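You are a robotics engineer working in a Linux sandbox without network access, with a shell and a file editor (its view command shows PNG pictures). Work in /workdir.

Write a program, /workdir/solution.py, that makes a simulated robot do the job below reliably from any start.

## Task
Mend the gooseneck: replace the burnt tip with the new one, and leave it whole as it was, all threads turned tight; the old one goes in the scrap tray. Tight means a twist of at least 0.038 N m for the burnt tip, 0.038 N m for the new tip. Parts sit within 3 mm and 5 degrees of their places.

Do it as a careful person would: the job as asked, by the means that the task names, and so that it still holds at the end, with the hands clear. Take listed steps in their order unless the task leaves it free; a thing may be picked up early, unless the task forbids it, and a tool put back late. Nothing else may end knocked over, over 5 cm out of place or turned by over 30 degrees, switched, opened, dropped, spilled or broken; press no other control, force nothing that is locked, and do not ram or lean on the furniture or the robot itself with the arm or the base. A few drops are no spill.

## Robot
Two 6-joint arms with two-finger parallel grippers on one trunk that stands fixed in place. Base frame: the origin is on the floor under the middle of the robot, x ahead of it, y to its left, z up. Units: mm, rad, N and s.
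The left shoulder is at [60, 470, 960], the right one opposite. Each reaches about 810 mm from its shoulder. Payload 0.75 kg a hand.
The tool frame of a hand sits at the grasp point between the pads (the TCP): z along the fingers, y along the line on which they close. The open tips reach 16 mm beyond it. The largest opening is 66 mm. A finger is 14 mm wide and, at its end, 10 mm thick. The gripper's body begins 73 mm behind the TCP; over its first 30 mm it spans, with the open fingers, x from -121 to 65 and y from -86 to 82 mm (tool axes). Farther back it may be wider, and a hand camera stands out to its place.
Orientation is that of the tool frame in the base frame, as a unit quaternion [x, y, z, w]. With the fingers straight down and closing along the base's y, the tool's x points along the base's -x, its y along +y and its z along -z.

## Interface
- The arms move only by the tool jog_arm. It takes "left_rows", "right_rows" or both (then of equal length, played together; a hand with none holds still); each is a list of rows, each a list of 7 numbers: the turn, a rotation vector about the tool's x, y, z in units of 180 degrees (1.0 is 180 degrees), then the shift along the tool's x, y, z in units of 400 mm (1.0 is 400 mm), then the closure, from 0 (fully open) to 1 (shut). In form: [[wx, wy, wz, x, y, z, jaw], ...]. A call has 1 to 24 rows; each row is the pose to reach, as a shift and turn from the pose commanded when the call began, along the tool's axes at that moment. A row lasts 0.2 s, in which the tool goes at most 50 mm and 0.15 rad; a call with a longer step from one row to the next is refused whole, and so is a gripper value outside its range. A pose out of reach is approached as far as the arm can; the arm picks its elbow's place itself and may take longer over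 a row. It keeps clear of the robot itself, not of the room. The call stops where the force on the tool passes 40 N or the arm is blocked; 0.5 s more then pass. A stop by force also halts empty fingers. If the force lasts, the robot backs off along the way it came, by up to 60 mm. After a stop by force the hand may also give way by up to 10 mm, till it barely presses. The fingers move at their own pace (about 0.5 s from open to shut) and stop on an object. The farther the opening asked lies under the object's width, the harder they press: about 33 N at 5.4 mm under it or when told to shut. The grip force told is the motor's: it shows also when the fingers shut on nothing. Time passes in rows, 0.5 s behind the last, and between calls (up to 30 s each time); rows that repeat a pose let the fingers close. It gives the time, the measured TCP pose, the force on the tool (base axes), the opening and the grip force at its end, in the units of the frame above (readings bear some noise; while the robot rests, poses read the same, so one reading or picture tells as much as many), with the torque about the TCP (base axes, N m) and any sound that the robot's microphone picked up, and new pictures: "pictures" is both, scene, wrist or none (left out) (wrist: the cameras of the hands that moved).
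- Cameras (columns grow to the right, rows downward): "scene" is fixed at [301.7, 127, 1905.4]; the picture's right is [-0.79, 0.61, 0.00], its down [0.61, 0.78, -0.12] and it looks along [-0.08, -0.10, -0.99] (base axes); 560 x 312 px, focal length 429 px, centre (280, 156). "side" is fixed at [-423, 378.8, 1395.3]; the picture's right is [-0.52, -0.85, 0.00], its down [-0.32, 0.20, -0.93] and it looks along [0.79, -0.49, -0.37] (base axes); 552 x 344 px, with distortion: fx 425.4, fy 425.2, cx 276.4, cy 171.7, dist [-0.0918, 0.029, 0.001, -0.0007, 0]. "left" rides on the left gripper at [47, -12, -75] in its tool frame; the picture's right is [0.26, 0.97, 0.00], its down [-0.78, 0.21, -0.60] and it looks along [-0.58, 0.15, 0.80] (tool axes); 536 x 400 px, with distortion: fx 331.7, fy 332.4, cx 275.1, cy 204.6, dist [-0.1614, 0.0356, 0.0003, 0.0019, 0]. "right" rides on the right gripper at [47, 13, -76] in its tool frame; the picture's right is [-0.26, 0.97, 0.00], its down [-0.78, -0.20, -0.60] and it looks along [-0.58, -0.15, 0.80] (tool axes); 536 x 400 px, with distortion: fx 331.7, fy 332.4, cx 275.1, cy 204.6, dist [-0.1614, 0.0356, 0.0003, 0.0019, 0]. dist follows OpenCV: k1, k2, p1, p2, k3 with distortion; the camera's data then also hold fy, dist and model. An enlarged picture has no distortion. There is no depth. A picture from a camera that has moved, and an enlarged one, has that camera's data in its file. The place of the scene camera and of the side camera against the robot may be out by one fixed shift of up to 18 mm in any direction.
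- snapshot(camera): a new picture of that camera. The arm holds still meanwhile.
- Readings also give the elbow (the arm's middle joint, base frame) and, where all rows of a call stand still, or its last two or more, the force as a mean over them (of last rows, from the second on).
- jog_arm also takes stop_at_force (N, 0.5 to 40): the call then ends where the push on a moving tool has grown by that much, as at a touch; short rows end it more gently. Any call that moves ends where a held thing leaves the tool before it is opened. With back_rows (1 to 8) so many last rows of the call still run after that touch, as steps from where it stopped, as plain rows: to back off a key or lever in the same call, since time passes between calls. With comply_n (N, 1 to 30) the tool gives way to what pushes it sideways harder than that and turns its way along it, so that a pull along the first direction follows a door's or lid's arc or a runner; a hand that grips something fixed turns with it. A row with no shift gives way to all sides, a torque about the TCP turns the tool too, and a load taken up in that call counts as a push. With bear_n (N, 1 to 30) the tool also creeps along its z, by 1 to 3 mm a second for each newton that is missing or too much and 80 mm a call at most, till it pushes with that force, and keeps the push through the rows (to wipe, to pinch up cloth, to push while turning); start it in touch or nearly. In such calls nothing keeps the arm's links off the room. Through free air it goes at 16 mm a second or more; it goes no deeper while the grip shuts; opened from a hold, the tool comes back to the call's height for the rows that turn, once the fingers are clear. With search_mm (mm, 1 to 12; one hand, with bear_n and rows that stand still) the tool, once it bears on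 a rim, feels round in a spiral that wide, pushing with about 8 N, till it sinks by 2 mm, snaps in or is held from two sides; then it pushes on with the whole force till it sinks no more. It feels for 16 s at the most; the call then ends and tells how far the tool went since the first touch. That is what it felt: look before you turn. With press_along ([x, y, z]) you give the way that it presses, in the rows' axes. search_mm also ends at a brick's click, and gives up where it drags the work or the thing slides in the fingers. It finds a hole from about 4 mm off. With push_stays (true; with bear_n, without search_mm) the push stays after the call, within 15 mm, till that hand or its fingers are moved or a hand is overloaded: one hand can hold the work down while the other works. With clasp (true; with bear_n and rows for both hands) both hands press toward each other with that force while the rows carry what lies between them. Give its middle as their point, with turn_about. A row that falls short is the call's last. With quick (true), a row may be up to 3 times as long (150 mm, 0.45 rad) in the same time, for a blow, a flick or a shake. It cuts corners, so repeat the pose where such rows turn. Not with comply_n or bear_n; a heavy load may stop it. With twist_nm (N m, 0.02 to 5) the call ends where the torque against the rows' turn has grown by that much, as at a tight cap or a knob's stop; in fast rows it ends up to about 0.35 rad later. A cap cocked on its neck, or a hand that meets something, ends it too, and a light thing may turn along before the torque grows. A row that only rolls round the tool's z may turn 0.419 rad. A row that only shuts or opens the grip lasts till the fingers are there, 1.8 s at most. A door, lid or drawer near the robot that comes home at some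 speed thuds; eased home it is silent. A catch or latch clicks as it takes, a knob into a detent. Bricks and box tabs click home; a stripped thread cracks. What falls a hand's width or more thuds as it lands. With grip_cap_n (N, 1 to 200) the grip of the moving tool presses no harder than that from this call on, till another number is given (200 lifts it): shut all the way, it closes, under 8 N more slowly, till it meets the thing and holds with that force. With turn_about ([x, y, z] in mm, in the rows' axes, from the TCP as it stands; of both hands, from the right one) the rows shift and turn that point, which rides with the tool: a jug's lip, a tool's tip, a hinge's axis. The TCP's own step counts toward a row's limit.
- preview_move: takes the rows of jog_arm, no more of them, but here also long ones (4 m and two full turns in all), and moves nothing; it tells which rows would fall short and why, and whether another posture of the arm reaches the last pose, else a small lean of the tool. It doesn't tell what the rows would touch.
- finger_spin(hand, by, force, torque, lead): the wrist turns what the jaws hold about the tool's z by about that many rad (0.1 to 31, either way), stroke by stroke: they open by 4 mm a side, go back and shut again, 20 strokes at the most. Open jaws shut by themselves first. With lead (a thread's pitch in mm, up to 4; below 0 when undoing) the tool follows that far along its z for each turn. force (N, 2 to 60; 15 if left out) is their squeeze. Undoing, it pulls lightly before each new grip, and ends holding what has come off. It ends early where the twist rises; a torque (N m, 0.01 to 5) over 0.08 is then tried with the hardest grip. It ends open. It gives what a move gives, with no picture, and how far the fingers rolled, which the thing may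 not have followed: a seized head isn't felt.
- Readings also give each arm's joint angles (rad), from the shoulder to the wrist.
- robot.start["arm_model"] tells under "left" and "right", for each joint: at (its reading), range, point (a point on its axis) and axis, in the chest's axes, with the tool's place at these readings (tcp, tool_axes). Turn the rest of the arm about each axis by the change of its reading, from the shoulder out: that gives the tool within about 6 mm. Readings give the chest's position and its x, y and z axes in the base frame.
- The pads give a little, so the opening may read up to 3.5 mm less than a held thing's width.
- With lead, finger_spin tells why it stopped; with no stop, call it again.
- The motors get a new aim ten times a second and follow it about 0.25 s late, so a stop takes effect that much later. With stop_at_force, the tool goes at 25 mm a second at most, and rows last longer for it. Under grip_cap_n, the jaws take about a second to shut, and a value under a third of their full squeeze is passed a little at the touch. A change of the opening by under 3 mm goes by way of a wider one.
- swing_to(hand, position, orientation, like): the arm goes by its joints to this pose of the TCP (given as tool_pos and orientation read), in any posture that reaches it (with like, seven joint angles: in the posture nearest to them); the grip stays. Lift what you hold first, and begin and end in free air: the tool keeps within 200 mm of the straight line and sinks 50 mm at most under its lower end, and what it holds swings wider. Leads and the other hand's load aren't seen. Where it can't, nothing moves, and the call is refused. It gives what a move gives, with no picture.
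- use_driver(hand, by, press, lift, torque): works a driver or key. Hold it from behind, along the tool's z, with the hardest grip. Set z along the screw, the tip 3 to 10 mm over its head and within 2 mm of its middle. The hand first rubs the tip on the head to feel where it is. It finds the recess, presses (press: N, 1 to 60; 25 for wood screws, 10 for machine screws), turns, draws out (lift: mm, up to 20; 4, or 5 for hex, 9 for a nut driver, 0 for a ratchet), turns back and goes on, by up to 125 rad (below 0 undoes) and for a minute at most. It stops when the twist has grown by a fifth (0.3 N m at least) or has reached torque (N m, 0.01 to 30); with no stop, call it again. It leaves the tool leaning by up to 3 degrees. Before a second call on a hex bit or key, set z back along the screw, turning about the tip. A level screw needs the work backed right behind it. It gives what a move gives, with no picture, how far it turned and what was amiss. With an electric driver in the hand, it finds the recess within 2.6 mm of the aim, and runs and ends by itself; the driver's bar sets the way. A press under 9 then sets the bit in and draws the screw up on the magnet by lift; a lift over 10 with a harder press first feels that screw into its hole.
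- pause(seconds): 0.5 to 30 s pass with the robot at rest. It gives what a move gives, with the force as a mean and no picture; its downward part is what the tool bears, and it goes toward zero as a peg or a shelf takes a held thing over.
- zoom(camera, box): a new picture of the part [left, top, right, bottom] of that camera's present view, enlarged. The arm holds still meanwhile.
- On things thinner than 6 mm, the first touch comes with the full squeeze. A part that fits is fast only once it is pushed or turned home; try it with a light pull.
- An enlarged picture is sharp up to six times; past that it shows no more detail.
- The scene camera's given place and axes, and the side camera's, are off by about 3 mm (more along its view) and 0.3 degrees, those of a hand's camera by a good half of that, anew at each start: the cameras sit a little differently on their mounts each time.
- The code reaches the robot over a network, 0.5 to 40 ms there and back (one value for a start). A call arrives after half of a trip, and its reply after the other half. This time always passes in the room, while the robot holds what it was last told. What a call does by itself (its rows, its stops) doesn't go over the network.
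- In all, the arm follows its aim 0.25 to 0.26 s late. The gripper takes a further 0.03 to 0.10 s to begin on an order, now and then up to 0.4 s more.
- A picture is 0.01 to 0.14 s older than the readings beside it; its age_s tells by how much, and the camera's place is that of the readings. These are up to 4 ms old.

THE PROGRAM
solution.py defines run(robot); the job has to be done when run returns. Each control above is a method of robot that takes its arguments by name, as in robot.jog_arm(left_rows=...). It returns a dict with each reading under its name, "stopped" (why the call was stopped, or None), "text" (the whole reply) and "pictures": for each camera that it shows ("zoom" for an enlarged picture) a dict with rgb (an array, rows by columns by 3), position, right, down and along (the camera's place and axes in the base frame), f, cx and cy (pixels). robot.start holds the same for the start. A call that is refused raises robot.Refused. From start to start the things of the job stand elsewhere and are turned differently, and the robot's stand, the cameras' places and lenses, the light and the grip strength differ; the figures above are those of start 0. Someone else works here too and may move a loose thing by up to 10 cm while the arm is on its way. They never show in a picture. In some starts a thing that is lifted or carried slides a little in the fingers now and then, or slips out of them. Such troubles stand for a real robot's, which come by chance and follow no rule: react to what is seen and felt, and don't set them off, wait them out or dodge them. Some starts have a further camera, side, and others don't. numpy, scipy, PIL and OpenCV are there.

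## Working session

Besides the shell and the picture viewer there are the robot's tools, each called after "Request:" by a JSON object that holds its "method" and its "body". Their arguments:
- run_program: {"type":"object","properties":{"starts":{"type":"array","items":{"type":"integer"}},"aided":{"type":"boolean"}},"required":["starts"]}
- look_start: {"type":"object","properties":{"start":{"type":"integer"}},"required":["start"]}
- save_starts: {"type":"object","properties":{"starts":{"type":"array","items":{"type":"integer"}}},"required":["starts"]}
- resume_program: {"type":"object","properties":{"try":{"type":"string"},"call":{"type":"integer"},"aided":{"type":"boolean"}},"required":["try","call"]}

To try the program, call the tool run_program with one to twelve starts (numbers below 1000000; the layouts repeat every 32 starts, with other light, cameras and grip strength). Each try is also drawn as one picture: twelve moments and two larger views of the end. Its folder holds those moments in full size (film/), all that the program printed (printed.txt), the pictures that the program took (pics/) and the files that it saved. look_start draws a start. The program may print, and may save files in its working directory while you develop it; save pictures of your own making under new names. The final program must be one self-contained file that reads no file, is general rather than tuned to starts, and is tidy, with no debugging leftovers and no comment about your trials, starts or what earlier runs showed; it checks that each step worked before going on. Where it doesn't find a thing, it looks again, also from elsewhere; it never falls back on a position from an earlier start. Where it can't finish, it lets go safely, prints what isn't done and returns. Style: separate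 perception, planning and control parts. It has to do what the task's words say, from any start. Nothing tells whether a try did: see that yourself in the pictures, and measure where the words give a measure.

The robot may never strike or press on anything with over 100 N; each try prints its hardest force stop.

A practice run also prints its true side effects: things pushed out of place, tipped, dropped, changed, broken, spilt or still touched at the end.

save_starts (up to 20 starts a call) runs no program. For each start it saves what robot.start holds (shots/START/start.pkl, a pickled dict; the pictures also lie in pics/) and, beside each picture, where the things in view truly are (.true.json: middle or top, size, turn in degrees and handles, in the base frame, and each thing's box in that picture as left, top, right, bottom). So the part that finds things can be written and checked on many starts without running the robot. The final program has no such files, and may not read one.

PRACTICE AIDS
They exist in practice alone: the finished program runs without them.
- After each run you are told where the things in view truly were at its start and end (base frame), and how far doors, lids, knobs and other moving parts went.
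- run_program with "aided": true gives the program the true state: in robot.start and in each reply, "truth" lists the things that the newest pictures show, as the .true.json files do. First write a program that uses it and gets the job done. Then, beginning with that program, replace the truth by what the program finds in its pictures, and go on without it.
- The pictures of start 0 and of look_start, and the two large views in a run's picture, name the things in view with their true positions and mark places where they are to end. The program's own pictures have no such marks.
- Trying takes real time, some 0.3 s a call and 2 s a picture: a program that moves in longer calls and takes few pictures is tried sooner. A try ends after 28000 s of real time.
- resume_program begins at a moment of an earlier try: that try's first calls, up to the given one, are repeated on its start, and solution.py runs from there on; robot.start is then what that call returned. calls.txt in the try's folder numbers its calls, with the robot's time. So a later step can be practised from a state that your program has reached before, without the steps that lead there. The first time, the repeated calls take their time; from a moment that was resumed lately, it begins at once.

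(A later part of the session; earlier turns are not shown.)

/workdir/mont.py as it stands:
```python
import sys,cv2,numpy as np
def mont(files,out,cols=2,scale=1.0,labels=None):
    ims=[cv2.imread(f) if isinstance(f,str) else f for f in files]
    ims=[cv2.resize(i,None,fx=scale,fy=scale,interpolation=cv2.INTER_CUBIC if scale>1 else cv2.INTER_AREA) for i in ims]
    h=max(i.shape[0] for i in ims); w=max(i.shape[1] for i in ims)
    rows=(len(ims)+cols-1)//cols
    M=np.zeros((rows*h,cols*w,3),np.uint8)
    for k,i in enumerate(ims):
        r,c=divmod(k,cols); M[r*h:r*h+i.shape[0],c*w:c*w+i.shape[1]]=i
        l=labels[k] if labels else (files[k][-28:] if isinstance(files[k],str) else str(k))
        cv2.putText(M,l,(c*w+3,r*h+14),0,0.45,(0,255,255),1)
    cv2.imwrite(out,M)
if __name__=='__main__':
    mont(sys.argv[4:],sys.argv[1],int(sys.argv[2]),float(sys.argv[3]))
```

View /workdir/v/a.png

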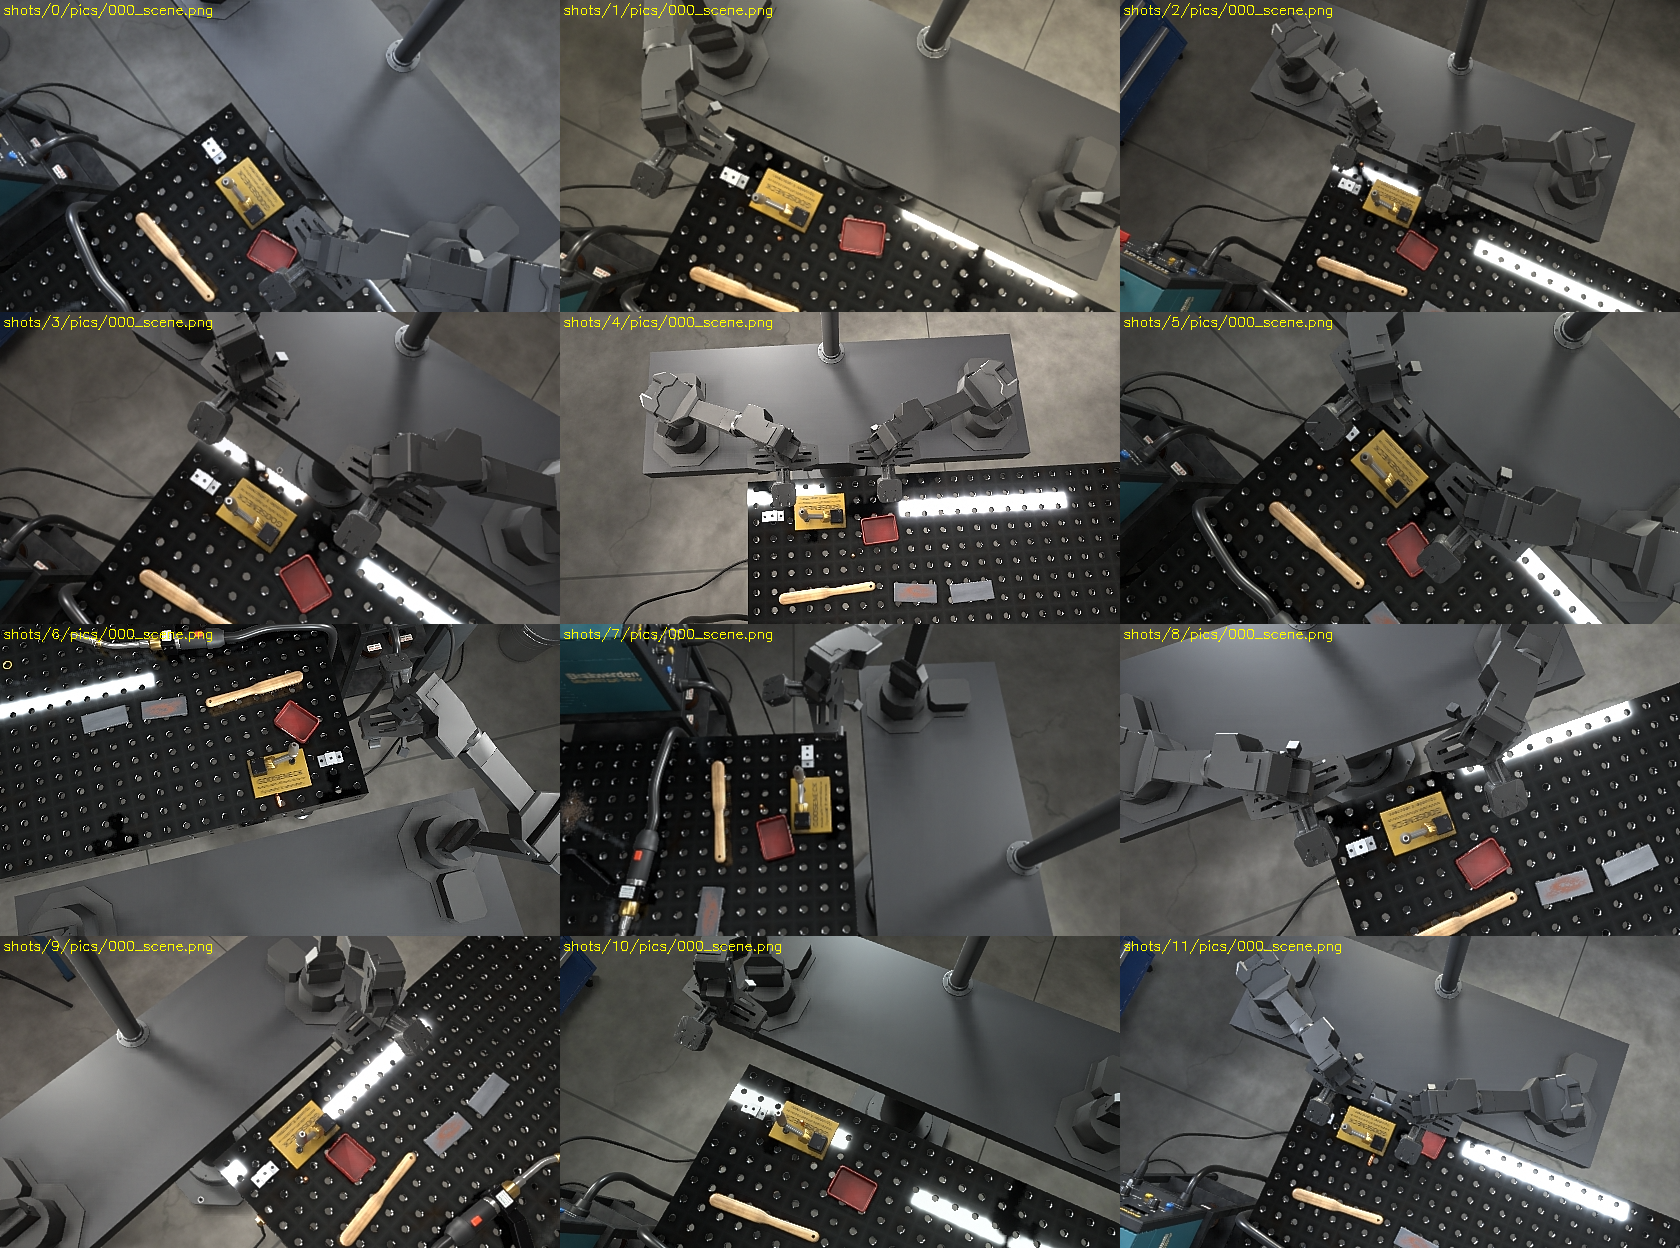

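View /workdir/v/b.png

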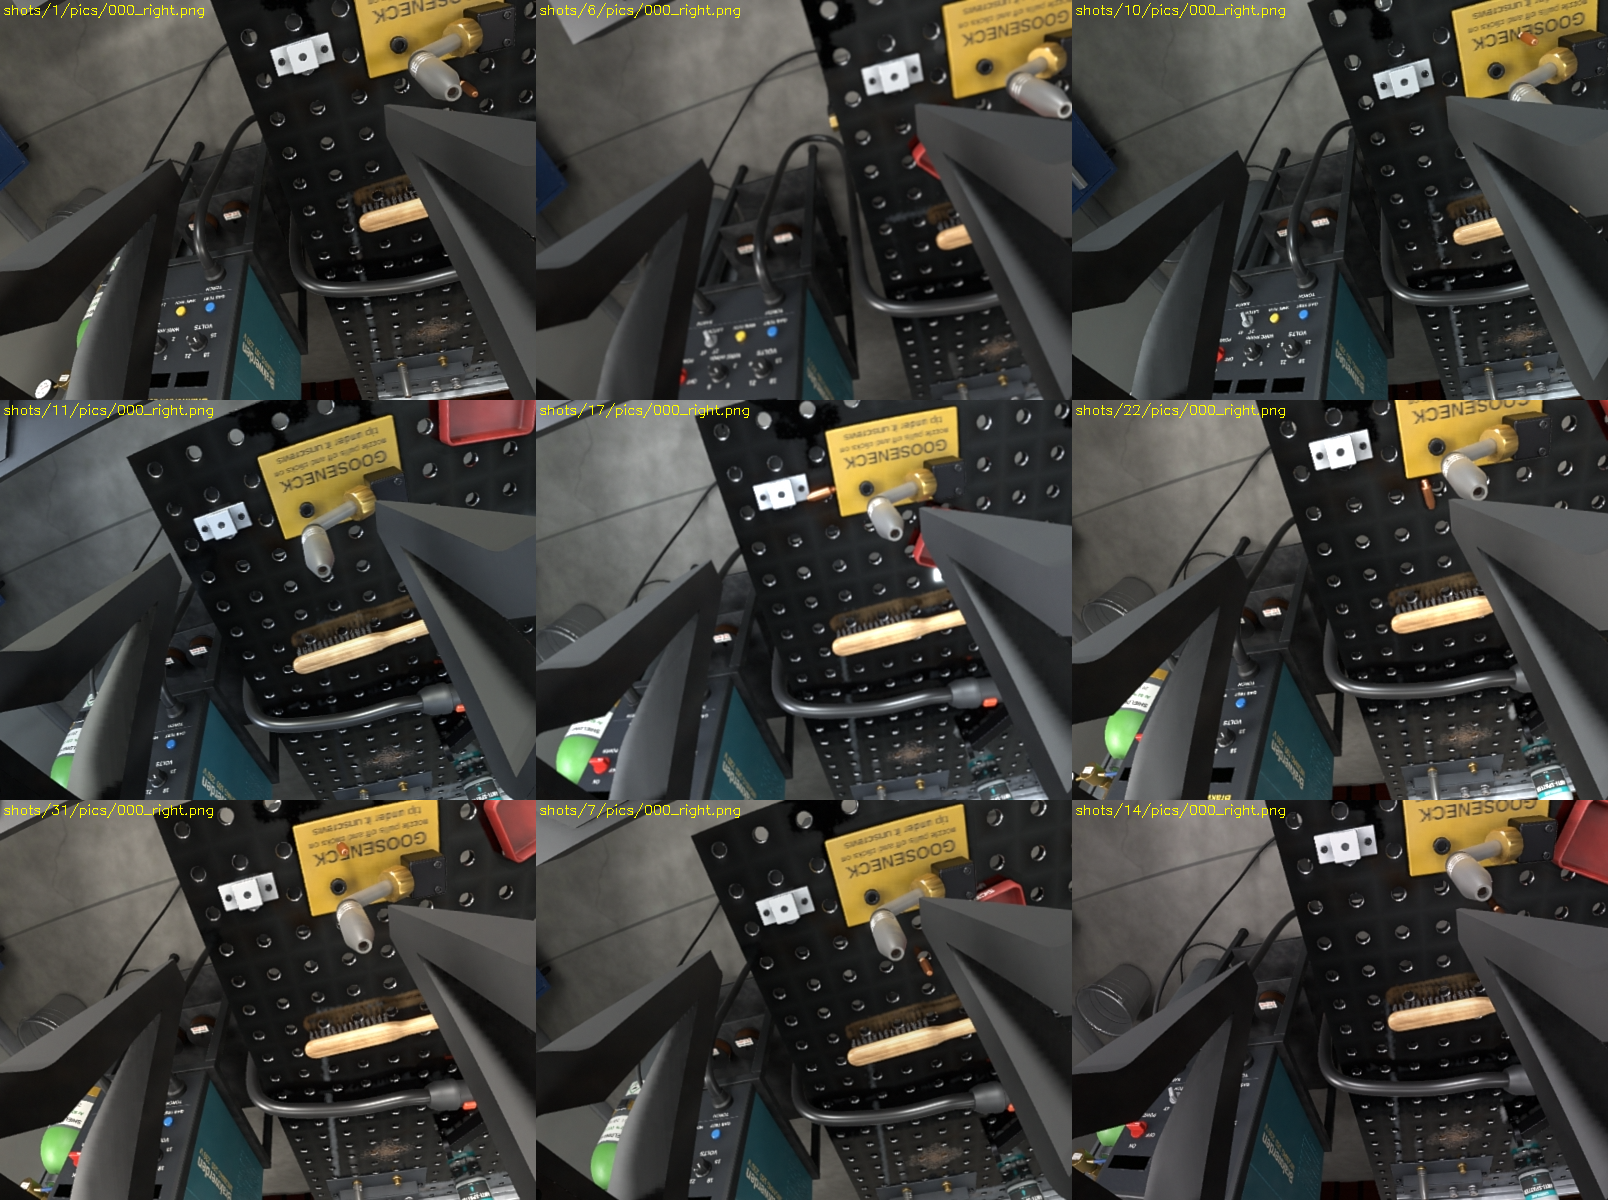

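```bash
cd /workdir; cat > solution.py <<'E'
import numpy as np, pickle
def proj(p,X):
    d=np.array(X)-p['position']; z=d@p['along']
    x,y=d@p['right']/z,d@p['down']/z
    if 'dist' in p:
        r=x*x+y*y; k=1+p['dist'][0]*r+p['dist'][1]*r*r; x*=k;y*=k
    return p['cx']+p['f']*x,p['cy']+p['f']*y
def run(robot):
    s=robot.start
    print(s.get('truth'))
    T={t['name']:t for t in s['truth']} if isinstance(s['truth'],list) else s['truth']
    n=np.array(T['push-on nozzle']['centre']); t=np.array(T['new tip']['centre'])
    for cam in ['right','side']:
        p=s['pictures'][cam]
        for X,h in ((n,45),(n+[0,-100,-115],45),(t,30),(n+[0,30,-110],90)):
            u,v=proj(p,X)
            if cam=='side': h=h*0.6
            try:
                r=robot.zoom(camera=cam,box=[int(u-h),int(v-h*.75),int(u+h),int(v+h*.75)])
                print(r['text'][:600]); print({k:(v if k!='rgb' else v.shape) for k,v in r['pictures']['zoom'].items()}); print(list(r))
            except robot.Refused as e: print('ref',e)
E
```

```text
(no output)
```

Request:
{"method": "run_program", "body": {"starts": [17], "aided": true}}

```text
start 17: the program ran to its end; ended at 0 s after 8 calls; force stops 0; side effects: none; picture: runs/003_start17/film.png
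truly, at the start (base frame, mm): new tip middle [346.0, -203.0, 856.0], turned -175.0 degrees; push-on nozzle middle [350.0, -150.0, 975.0], turned -90.0 degrees; burnt tip middle [350.0, -150.0, 986.0], turned -90.0 degrees; scrap top [444.0, -40.0, 854.0], turned -115.0 degrees; scrap tray middle [444.0, -40.0, 862.0], turned -115.0 degrees; wire brush middle [560.0, -100.0, 870.0], turned -85.0 degrees
truly, at the end (base frame, mm): new tip middle [346.0, -203.0, 856.0], turned -175.0 degrees; push-on nozzle middle [350.0, -150.0, 975.0], turned -90.0 degrees; burnt tip middle [350.0, -150.0, 986.0], turned -90.0 degrees; scrap top [444.0, -40.0, 854.0], turned -115.0 degrees; scrap tray middle [444.0, -40.0, 862.0], turned -115.0 degrees; wire brush middle [560.0, -100.0, 870.0], turned -85.0 degrees
536, 3)}
['stopped', 'text', '5.36 times; it has an f, cx and cy of its own', 'truth', 'pictures']
5.47 times; it has an f, cx and cy of its own
{'position': array([ 241.8, -193.2, 1254. ]), 'right': array([ 0.2546,  0.9669, -0.0126]), 'down': array([ 0.7803, -0.1978,  0.5933]), 'along': array([ 0.5712, -0.1609, -0.8049]), 'f': 1815.3, 'cx': 378.4, 'cy': 851.5, 'age_s': 0.018, 'rgb': (396, 536, 3)}
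['stopped', 'text', '5.47 times; it has an f, cx and cy of its own', 'truth', 'pictures']
8.07 times; it has an f, cx and cy of its own
{'position': array([ 241.8, -193.2, 1254. ]), 'right': array([ 0.2546,  0.9669, -0.0126]), 'down': array([ 0.7803, -0.1978,  0.5933]), 'along': array([ 0.5712, -0.1609, -0.8049]), 'f': 2677.0, 'cx': 119.1, 'cy': 1277.4, 'age_s': 0.024, 'rgb': (396, 536, 3)}
['stopped', 'text', '8.07 times; it has an f, cx and cy of its own', 'truth', 'pictures']
ref -3 is not a number from 0 to 400
8.41 times; it has an f, cx and cy of its own
{'position': array([ 923.7, 1108.2, 1313.4]), 'right': array([-0.847 ,  0.5316,  0.    ]), 'down': array([ 0.0988,  0.1575, -0.9826]), 'along': array([-0.5223, -0.8322, -0.1859]), 'f': 3578.7, 'cx': 743.4, 'cy': -19.4, 'age_s': 0.086, 'rgb': (347, 552, 3)}
['stopped', 'text', '8.41 times; it has an f, cx and cy of its own', 'truth', 'pictures']
8.57 times; it has an f, cx and cy of its own
{'position': array([ 923.7, 1108.2, 1313.4]), 'right': array([-0.847 ,  0.5316,  0.    ]), 'down': array([ 0.0988,  0.1575, -0.9826]), 'along': array([-0.5223, -0.8322, -0.1859]), 'f': 3646.7, 'cx': 847.4, 'cy': -242.9, 'age_s': 0.069, 'rgb': (347, 552, 3)}
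['stopped', 'text', '8.57 times; it has an f, cx and cy of its own', 'truth', 'pictures']
12.70 times; it has an f, cx and cy of its own
{'position': array([ 923.7, 1108.2, 1313.4]), 'right': array([-0.847 ,  0.5316,  0.    ]), 'down': array([ 0.0988,  0.1575, -0.9826]), 'along': array([-0.5223, -0.8322, -0.1859]), 'f': 5401.7, 'cx': 1045.5, 'cy': -499.5, 'age_s': 0.042, 'rgb': (347, 552, 3)}
['stopped', 'text', '12.70 times; it has an f, cx and cy of its own', 'truth', 'pictures']
4.23 times; it has an f, cx and cy of its own
{'position': array([ 923.7, 1108.2, 1313.4]), 'right': array([-0.847 ,  0.5316,  0.    ]), 'down': array([ 0.0988,  0.1575, -0.9826]), 'along': array([-0.5223, -0.8322, -0.1859]), 'f': 1800.6, 'cx': 495.4, 'cy': -69.1, 'age_s': 0.082, 'rgb': (347, 552, 3)}
['stopped', 'text', '4.23 times; it has an f, cx and cy of its own', 'truth', 'pictures']
```

```bash
cd /workdir; ls -R runs/003_start17; cat runs/003_start17/calls.txt; head -c 1500 runs/003_start17/printed.txt; python3 mont.py v/a.png 3 1 runs/003_start17/pics/*zoom*.png
```

```text
runs/003_start17:
calls.txt
film
film.png
pics
printed.txt
solution.py

runs/003_start17/film:
00_0s.png
01_0s.png
02_0s.png
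03_0s.png
04_0s.png
05_0s.png
06_0s.png
07_0s.png
08_0s.png
09_0s.png
10_0s.png
11_0s.png

runs/003_start17/pics:
000_left.json
000_left.png
000_right.json
000_right.png
000_scene.json
000_scene.png
000_side.json
000_side.png
001_zoom.json
001_zoom.png
002_zoom.json
002_zoom.png
003_zoom.json
003_zoom.png
004_zoom.json
004_zoom.png
005_zoom.json
005_zoom.png
006_zoom.json
006_zoom.png
007_zoom.json
007_zoom.png
1 0.1 s zoom
2 0.1 s zoom
3 0.1 s zoom
4 0.2 s zoom
5 0.2 s zoom
6 0.3 s zoom
7 0.3 s zoom
[{'name': 'new tip', 'centre': [346.0, -203.0, 856.0], 'size': [10.0, 10.0, 36.0], 'yaw': -175.0, 'tilt': 83, 'foot_top_z': [849.0, 863.0]}, {'name': 'push-on nozzle', 'centre': [350.0, -150.0, 975.0], 'size': [24.0, 24.0, 65.0], 'yaw': -90.0, 'tilt': 0, 'foot_top_z': [942.0, 1007.0]}, {'name': 'burnt tip', 'centre': [350.0, -150.0, 986.0], 'size': [10.0, 10.0, 36.0], 'yaw': -90.0, 'tilt': 0, 'foot_top_z': [968.0, 1004.0]}, {'name': 'scrap', 'top': [444.0, -40.0, 854.0], 'size': [94.0, 69.0], 'yaw': -115.0}, {'name': 'scrap tray', 'centre': [444.0, -40.0, 862.0], 'size': [100.0, 75.0, 24.0], 'yaw': -115.0, 'tilt': 0, 'foot_top_z': [850.0, 874.0]}, {'name': 'wire brush', 'centre': [560.0, -100.0, 870.0], 'size': [266.0, 30.0, 40.0], 'yaw': -85.0, 'tilt': 0, 'foot_top_z': [850.0, 890.0], 'handles': [[553.0, -24.0, 883.0]]}]
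5.36 times; it has an f, cx and cy of its own
{'position': array([ 241.8, -193.2, 1254. ]), 'right': array([ 0.2547,  0.9669, -0.0126]), 'down': array([ 0.7803, -0.1978,  0.5933]), 'along': array([ 0.5712, -0.1609, -0.8049]), 'f': 1778.6, 'cx': -201.0, 'cy': 776.8, 'age_s': 0.045, 'rgb': (396, 536, 3)}
['stopped', 'text', '5.36 times; it has an f, cx and cy of its own', 'truth', 'pictures']
5.47 times; it has an f, cx and cy of its own
{'position': array([ 241.8, -193.2, 1254. ]), 'right': array([ 0.2546,  0.9669, -0.0126]), 'down': array([ 0.7803, -0.1978,  0.5933]), 'along': array([ 0.5712, -0.1609, -0.8049]), 'f': 1815.3, 'cx': 378.4, 'cy': 851.5, 'age_s'
```

View /workdir/v/a.png

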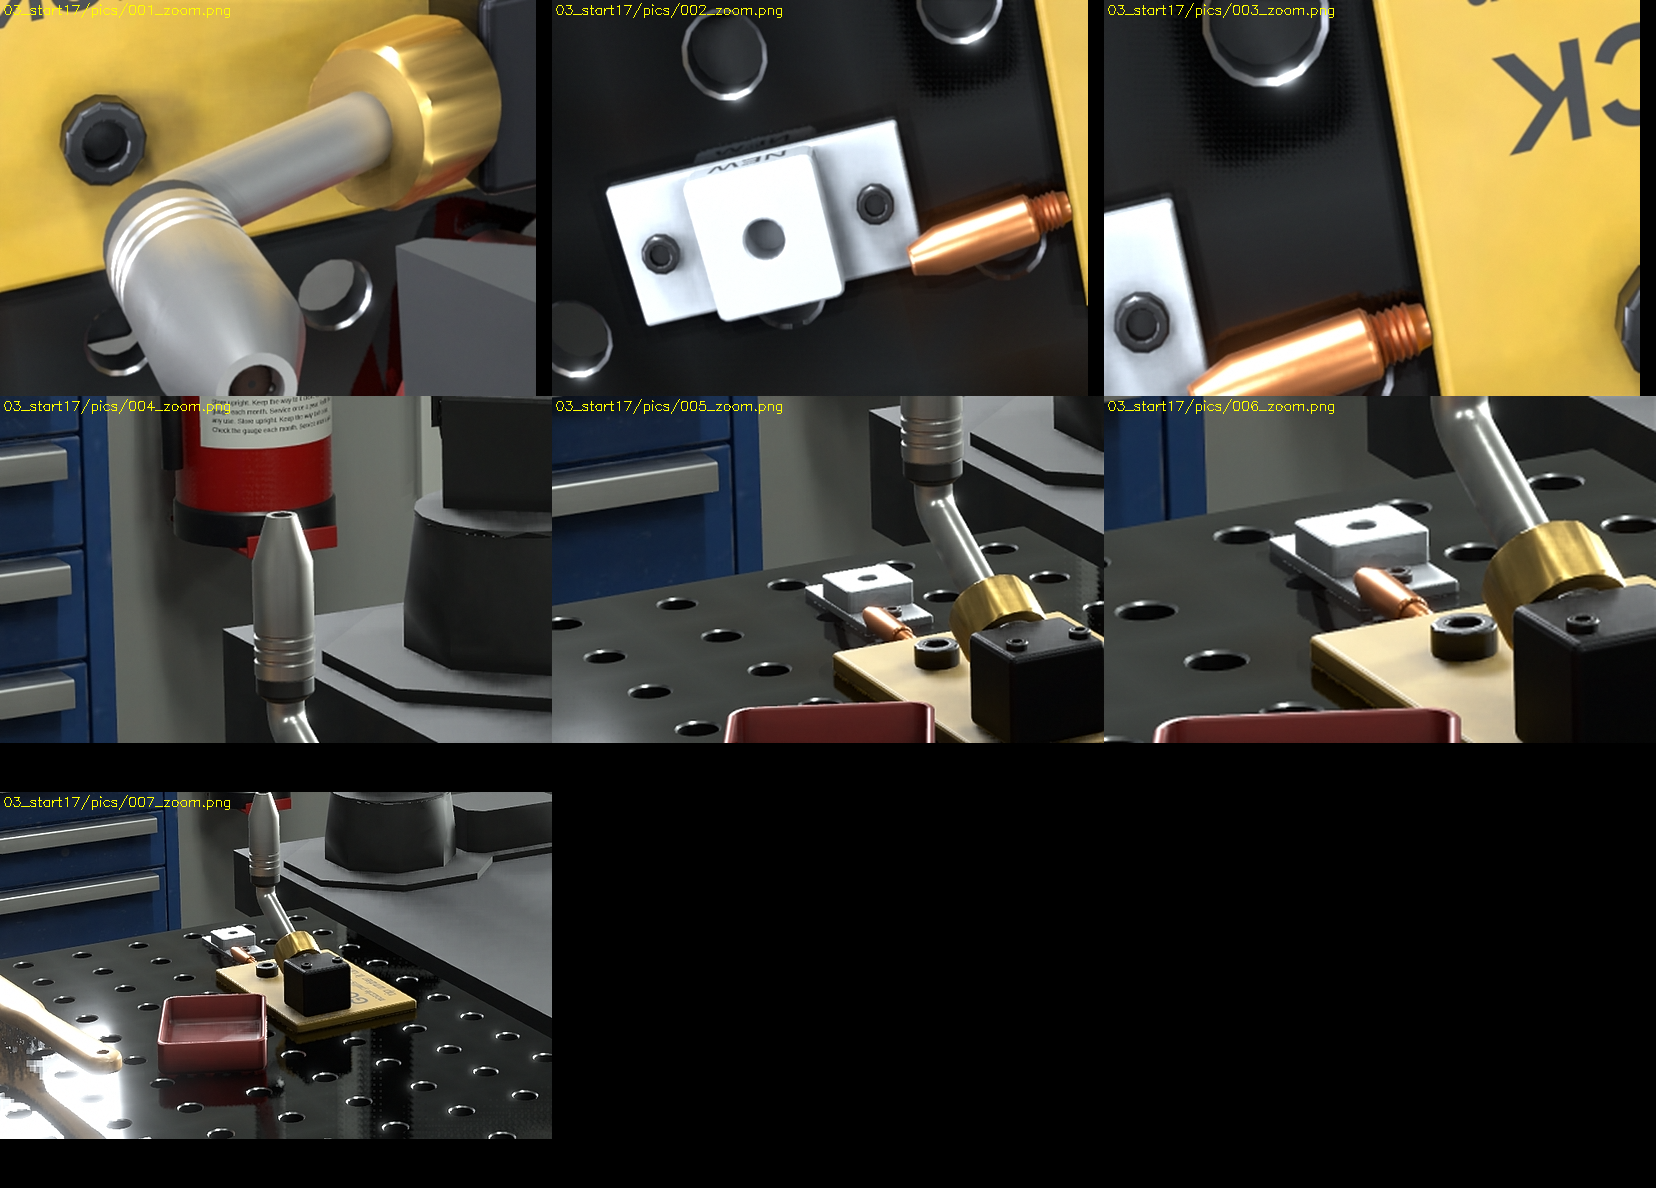

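```bash
cd /workdir; python3 -c "
import json,pickle,numpy as np
from scipy.spatial.transform import Rotation as R
np.set_printoptions(precision=3,suppress=True,linewidth=200)
for i in range(32):
    t={x['name']:x for x in json.load(open(f'shots/{i}/pics/000_scene.true.json'))['things']}
    s=pickle.load(open(f'shots/{i}/start.pkl','rb'))
    n=np.array(t['push-on nozzle']['centre']); tip=np.array(t['new tip']['centre'])
    o=''
    for h in ('left','right'):
        p=s['pictures'][h]; Rt=R.from_quat(s[h+'_orientation']).as_matrix()
        o+=f\" {Rt.T@(p['position']-s[h+'_tool_pos'])} {Rt.T@p['along']} {p['f']}\"
    rl=np.hypot(*(n[:2]-[60,470])); rr=np.hypot(*(n[:2]-[60,-470])); y=470 if rl<rr else -470
    tr=t.get('scrap tray',{}).get('centre',[np.nan]*3)
    print(i,'r %d %d'%(rl,rr),'tip',tip-n*[1,1,0],t['new tip']['tilt'],t['new tip']['yaw'],'rtip %d'%np.hypot(*(tip[:2]-[60,y])),'rtray %.0f'%np.hypot(tr[0]-60,tr[1]-y),o if i<6 else '', s['pictures']['side']['position'])
"
```

```text
0 r 552 552 tip [-96.  51. 868.] 0 -151.0 rtip 555 rtray 729  [ 47.381 -11.538 -75.442] [-0.577  0.153  0.802] 331.7 [ 47.216  12.153 -76.015] [-0.577 -0.154  0.802] 331.7 [-423.   378.8 1395.3]
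1 r 730 396 tip [ 65.  70. 868.] 0 -104.0 rtip 491 rtray nan  [ 46.657 -11.7   -75.437] [-0.576  0.153  0.803] 331.7 [ 47.688  12.338 -75.808] [-0.577 -0.153  0.802] 331.7 [ 136.3 -720.  1236. ]
2 r 595 510 tip [-87. -92. 868.] 0 78.0 rtip 385 rtray 691  [ 47.229 -11.736 -75.489] [-0.576  0.152  0.804] 331.7 [ 47.733  12.272 -75.971] [-0.576 -0.154  0.803] 331.7 [ 886.4  383.5 1194.4]
3 r 663 502 tip [-103.   11.  868.] 0 -22.0 rtip 448 rtray 694  [ 46.852 -12.879 -75.486] [-0.577  0.153  0.802] 331.7 [ 47.076  13.236 -75.748] [-0.576 -0.154  0.802] 331.7 [ 944.9  162.7 1360. ]
4 r 639 470 tip [113. 130. 868.] 0 169.0 rtip 642 rtray 671  [ 47.181 -12.133 -75.702] [-0.579  0.152  0.801] 331.7 [ 47.53   12.125 -75.497] [-0.578 -0.154  0.801] 331.7 [ 881.7  276.8 1335.5]
5 r 639 470 tip [ 89. -68. 868.] 0 -96.0 rtip 484 rtray 676  [ 47.425 -13.372 -75.787] [-0.576  0.154  0.803] 331.7 [ 46.527  12.885 -75.582] [-0.578 -0.153  0.801] 331.7 [ 958.   181.1 1266.3]
6 r 684 431 tip [-90.  58. 855.] 90 92.0 rtip 427 rtray 483  [ 691.9  849.5 1204.7]
7 r 730 396 tip [103.  48. 868.] 0 175.0 rtip 505 rtray 535  [ 102.3  910.4 1206.7]
8 r 540 621 tip [-53. -75. 868.] 0 -117.0 rtip 572 rtray 528  [ 981.8  428.7 1239.8]
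9 r 470 639 tip [ 63. -41. 868.] 0 98.0 rtip 541 rtray 488  [1051.3 -400.8 1197.7]
10 r 796 404 tip [-30.  32. 876.] 0 111.0 rtip 399 rtray nan  [-348.7 -465.9 1239.7]
11 r 639 470 tip [ 52.  88. 855.] 90 -91.0 rtip 571 rtray 630  [ 925.4  138.4 1223.2]
12 r 470 639 tip [-86. -74. 868.] 0 -5.0 rtip 488 rtray 496  [ 976.3 -402.6 1356.9]
13 r 639 470 tip [123. -31. 868.] 0 -50.0 rtip 534 rtray 606  [ 808.3 -499.4 1263.6]
14 r 730 396 tip [ 85.  66. 868.] 0 -4.0 rtip 503 rtray 546  [1029.1  238.9 1335.8]
15 r 639 470 tip [ 80. -73. 868.] 0 29.0 rtip 474 rtray 677  [ 857.3  411.2 1234.7]
16 r 621 540 tip [102. -68. 868.] 0 87.0 rtip 565 rtray 738  [ 583.5 -588.5 1375.4]
17 r 684 431 tip [ -4. -53. 856.] 83 -175.0 rtip 391 rtray 577  [ 923.7 1108.2 1313.4]
18 r 639 470 tip [-103.   43.  868.] 0 -67.0 rtip 453 rtray 656  [ 610.1  581.1 1317.7]
19 r 707 466 tip [ 93.   3. 868.] 0 164.0 rtip 540 rtray 604  [ 857.2  749.7 1243.1]
20 r 639 470 tip [ 84. -18. 868.] 0 -157.0 rtip 513 rtray 661  [ 681.4  589.  1195.1]
21 r 707 466 tip [ 92. 116. 868.] 0 -28.0 rtip 613 rtray 622  [ 979.6  166.9 1175.5]
22 r 639 470 tip [ 53. -13. 855.] 90 -81.0 rtip 495 rtray 664  [ 867.   575.4 1398.7]
23 r 796 404 tip [102.  50. 868.] 0 13.0 rtip 517 rtray 552  [1127.5  279.7 1259.2]
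24 r 639 470 tip [-65. -72. 868.] 0 179.0 rtip 373 rtray 662  [1012.2  301.3 1265.1]
25 r 595 510 tip [-11. 139. 868.] 0 155.0 rtip 624 rtray 683  [ 976.6  163.4 1275.7]
26 r 639 470 tip [106.   5. 868.] 0 47.0 rtip 545 rtray 666  [ 978.    69.8 1251.8]
27 r 796 404 tip [ 54.  68. 868.] 0 81.0 rtip 488 rtray 516  [1025.9  379.8 1421.9]
28 r 639 470 tip [105. -69. 868.] 0 171.0 rtip 496 rtray 653  [ 485.   672.6 1232.5]
29 r 552 552 tip [ 99. -74. 868.] 0 -12.0 rtip 555 rtray 712  [ 854.   493.4 1244.2]
30 r 730 396 tip [ 61. -22. 868.] 0 168.0 rtip 429 rtray 526  [ 572.2  865.8 1207.6]
31 r 595 510 tip [-43.   9. 876.] 0 -33.0 rtip 495 rtray 689  [ 701.8 -417.3 1283.3]
```

```bash
cd /workdir; cat > explib.py <<'E'
import numpy as np, pickle
from scipy.spatial.transform import Rotation as Rot
np.set_printoptions(precision=2,suppress=True,linewidth=200)
def pose(R,p):
    T=np.eye(4); T[:3,:3]=R; T[:3,3]=p; return T
def inv(T): return pose(T[:3,:3].T,-T[:3,:3].T@T[:3,3])
def rv(v): return Rot.from_rotvec(v).as_matrix()
def logr(R): return Rot.from_matrix(R).as_rotvec()
def down(az,tilt=0,taz=None):
    """camera looks toward azimuth az; fingers tilt toward azimuth taz"""
    R=rv([0,0,az])@np.diag([-1.,1,-1])
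    if taz is None: taz=az
    return rv(tilt*np.array([np.sin(taz),-np.cos(taz),0]))@R
def proj(p,X):
    d=np.array(X)-p['position']; z=d@p['along']
    x,y=d@p['right']/z,d@p['down']/z
    if 'dist' in p:
        r=x*x+y*y; k=1+p['dist'][0]*r+p['dist'][1]*r*r; x*=k;y*=k
    return p['cx']+p['f']*x,p['cy']+p['f']*y
class Arm:
    def __init__(s,robot,h):
        s.r=robot; s.h=h; s.log=[]; s.jaw=0.; s.upd(robot.start,'start'); s.cmd=s.T.copy()
    def upd(s,r,tag):
        s.log.append((tag,r))
        if s.h+'_tool_pos' in r:
            s.last=r
            s.T=pose(Rot.from_quat(r[s.h+'_orientation']).as_matrix(),r[s.h+'_tool_pos'])
        return r
    def show(s,tag=''):
        r=s.last;h=s.h
        print(tag,'t',r['clock'],'pos',s.T[:3,3],'err',s.T[:3,3]-s.cmd[:3,3],np.degrees(logr(s.T[:3,:3]@s.cmd[:3,:3].T)),'F',r[h+'_wrist_force'],'M',r[h+'_wrist_torque'],'w',r[h+'_gripper_width'],r[h+'_gripper_force'],r['stopped'] or '',r.get('sound',''))
    def swing(s,T):
        r=s.r.swing_to(hand=s.h,position=list(T[:3,3]),orientation=list(Rot.from_matrix(T[:3,:3]).as_quat()))
        s.cmd=T.copy(); return s.upd(r,'swing')
    def to(s,T,step=30,hold=0,jaw=None,**kw):
        if jaw is not None: s.jaw=jaw
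        D=inv(s.cmd)@T; w=logr(D[:3,:3]); t=D[:3,3]
        n=int(max(1,np.ceil(np.linalg.norm(t)/step),np.ceil(np.linalg.norm(w)/.14)))
        rows=[[*(w*k/n/np.pi),*(t*k/n/400),s.jaw] for k in range(1,n+1)]
        rows+=[rows[-1]]*hold
        r=s.r.jog_arm(**{s.h+'_rows':[[float(x) for x in q] for q in rows]},**kw)
        s.cmd=T.copy(); return s.upd(r,'jog')
    def by(s,d,**kw):
        T=s.cmd.copy(); T[:3,3]+=d; return s.to(T,**kw)
    def snap(s,cam=None):
        return s.upd(s.r.snapshot(camera=cam or s.h),'snap')
    def zoom(s,box,cam=None):
        return s.upd(s.r.zoom(camera=cam or s.h,box=[int(b) for b in box]),'zoom')
    def zoom_at(s,cam,X,h):
        p=s.r.start['pictures'][cam]; u,v=proj(p,X); H,W=p['rgb'].shape[:2]
        return s.zoom([max(0,u-h),max(0,v-h*H/W),min(W,u+h),min(H,v+h*H/W)],cam)
    def save(s):
        pickle.dump(s.log,open('log.pkl','wb'))
E
cat > solution.py <<'E'
import sys; sys.path.insert(0,'/workdir')
from explib import *
import time
def run(robot):
    a=Arm(robot,'right')
    n=np.array([350,-100,1007.])
    t0=time.time()
    r=a.swing(pose(down(0.5),n+[0,0,50])); print(r['text']); a.show('swing')
    r=a.snap(); print(r['text'],list(r))
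    for k in range(3):
        a.by([0,0,0],hold=2); a.show('hold')
    for d in ([1,0,0],[0,1,0],[0,0,1]):
        for sg in (1,-1):
            for k in range(7):
                a.by(np.array(d)*sg*1.0,hold=1); a.show(str(np.array(d)*sg))
            a.snap()
    a.zoom_at('side',n+[0,0,120],90)
    a.zoom_at('scene',n+[0,0,120],110)
    a.to(pose(down(0.5+1.57),n+[0,0,50])); a.show(); a.snap()
    a.zoom_at('side',n+[0,0,120],90)
    print(time.time()-t0)
    a.save()
E
```

```text
(no output)
```

Request:
{"method": "run_program", "body": {"starts": [5]}}

```text
start 5: the program ran to its end; ended at 47 s after 58 calls; force stops 0; side effects: none; picture: runs/004_start5/film.png
truly, at the start (base frame, mm): new tip middle [439.0, -168.0, 868.0], turned -96.0 degrees; push-on nozzle middle [350.0, -100.0, 975.0], turned -90.0 degrees; burnt tip middle [350.0, -100.0, 986.0], turned -90.0 degrees; scrap top [416.0, 105.0, 854.0], turned -99.0 degrees; scrap tray middle [416.0, 105.0, 862.0], turned -99.0 degrees; wire brush middle [560.0, -50.0, 870.0], turned -85.0 degrees; steel test strip middle [575.0, 200.0, 853.0], turned -95.0 degrees
truly, at the end (base frame, mm): new tip middle [439.0, -168.0, 868.0], turned -96.0 degrees; push-on nozzle middle [350.0, -100.0, 975.0], turned -90.0 degrees; burnt tip middle [350.0, -100.0, 986.0], turned -90.0 degrees; scrap top [416.0, 105.0, 854.0], turned -99.0 degrees; wire brush middle [560.0, -50.0, 870.0], turned -85.0 degrees; scrap tray middle [416.0, 105.0, 862.0], turned -99.0 degrees; steel test strip middle [575.0, 200.0, 853.0], turned -95.0 degrees; torch trigger middle [739.0, 65.0, 903.0], slid to -0.0 (shut 0.0, open 3.0)
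truly, parts that move: torch trigger slides from 0 (shut) to 3 (open) mm: -0 at the start, -0 to -0 on the way, -0 at the end
.3 -9.3] [-1.    0.69 -0.05] F [4.4, 5.0, 3.0] M [-0.13, 0.11, 0.0] w 66.1 0.1  
[ 0 -1  0] t 29.6 pos [ 350.   -97.1 1045.7] err [  0.    1.9 -11.3] [-1.28  0.86 -0.05] F [5.1, 6.4, 4.3] M [-0.11, 0.12, 0.03] w 66.1 0.2  
[ 0 -1  0] t 30.5 pos [ 350.8  -97.6 1045.6] err [  0.8   2.4 -11.4] [-1.28  0.86 -0.05] F [5.0, 6.7, 3.4] M [-0.1, 0.14, -0.01] w 66.1 0.1  
[0 0 1] t 31.4 pos [ 350.3  -98.1 1043.7] err [  0.3   1.9 -14.3] [-1.45  1.05 -0.05] F [3.3, 4.6, 0.7] M [-0.01, 0.02, 0.0] w 66.1 0.2  
[0 0 1] t 32.4 pos [ 350.3  -98.1 1043.9] err [  0.3   1.9 -15.1] [-1.45  1.05 -0.05] F [1.7, 3.8, -0.8] M [0.08, -0.03, 0.02] w 66.1 0.0  
[0 0 1] t 33.3 pos [ 350.1  -98.4 1044.1] err [  0.1   1.6 -15.9] [-1.45  1.05 -0.05] F [0.4, 0.7, -3.3] M [0.18, -0.12, -0.03] w 66.1 0.1  
[0 0 1] t 34.2 pos [ 349.7  -98.8 1044.5] err [ -0.3   1.2 -16.5] [-1.7   1.1  -0.05] F [-1.1, -0.7, -2.7] M [0.15, -0.09, -0.01] w 66.1 0.0  
[0 0 1] t 35.1 pos [ 349.7  -98.9 1045.5] err [ -0.3   1.1 -16.5] [-1.56  1.02 -0.05] F [-2.5, -2.0, -3.4] M [0.17, -0.12, -0.01] w 66.1 0.0  
[0 0 1] t 36.0 pos [ 349.5  -99.  1047.3] err [ -0.5   1.  -15.7] [-1.56  1.02 -0.05] F [-1.3, -2.5, -3.6] M [0.17, -0.1, -0.04] w 66.1 0.0  
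[0 0 1] t 37.0 pos [ 349.4  -99.2 1048.2] err [ -0.6   0.8 -15.8] [-1.56  1.02 -0.05] F [-1.7, -1.9, -3.4] M [0.15, -0.12, 0.0] w 66.1 0.0  
[ 0  0 -1] t 38.0 pos [ 349.4  -99.2 1048.6] err [ -0.6   0.8 -14.4] [-1.45  1.05 -0.05] F [-1.2, -0.7, -2.0] M [0.09, -0.01, 0.02] w 66.1 0.0  
[ 0  0 -1] t 38.9 pos [ 349.5  -99.2 1048.7] err [ -0.5   0.8 -13.3] [-1.45  1.05 -0.05] F [2.3, 4.4, 1.2] M [-0.16, 0.14, 0.02] w 66.1 0.1  
[ 0  0 -1] t 39.8 pos [ 349.9  -98.7 1048.7] err [ -0.1   1.3 -12.3] [-1.39  0.83 -0.05] F [4.5, 5.2, 2.6] M [-0.1, 0.14, -0.04] w 66.1 0.0  
[ 0  0 -1] t 40.8 pos [ 350.2  -98.4 1048.5] err [  0.2   1.6 -11.5] [-1.25  0.74 -0.05] F [4.5, 5.7, 3.6] M [-0.14, 0.1, 0.0] w 66.1 0.1  
[ 0  0 -1] t 41.7 pos [ 350.6  -98.3 1047.4] err [  0.6   1.7 -11.6] [-1.25  0.74 -0.05] F [4.4, 6.2, 3.0] M [-0.16, 0.09, -0.02] w 66.1 0.0  
[ 0  0 -1] t 42.6 pos [ 350.6  -98.3 1046.9] err [  0.6   1.7 -11.1] [-1.25  0.74 -0.05] F [5.3, 6.1, 3.1] M [-0.11, 0.1, -0.02] w 66.1 0.0  
[ 0  0 -1] t 43.5 pos [ 350.4  -98.5 1044.9] err [  0.4   1.5 -12.1] [-1.28  0.86 -0.05] F [4.5, 7.5, 3.7] M [-0.15, 0.17, -0.05] w 66.1 0.0  
 t 46.5 pos [ 350.9  -98.9 1044.9] err [  0.9   1.1 -12.1] [-1.32  0.92 -0.1 ] F [2.6, 3.4, 1.0] M [-0.01, -0.05, 0.0] w 66.1 0.1  
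76.49524354934692
```

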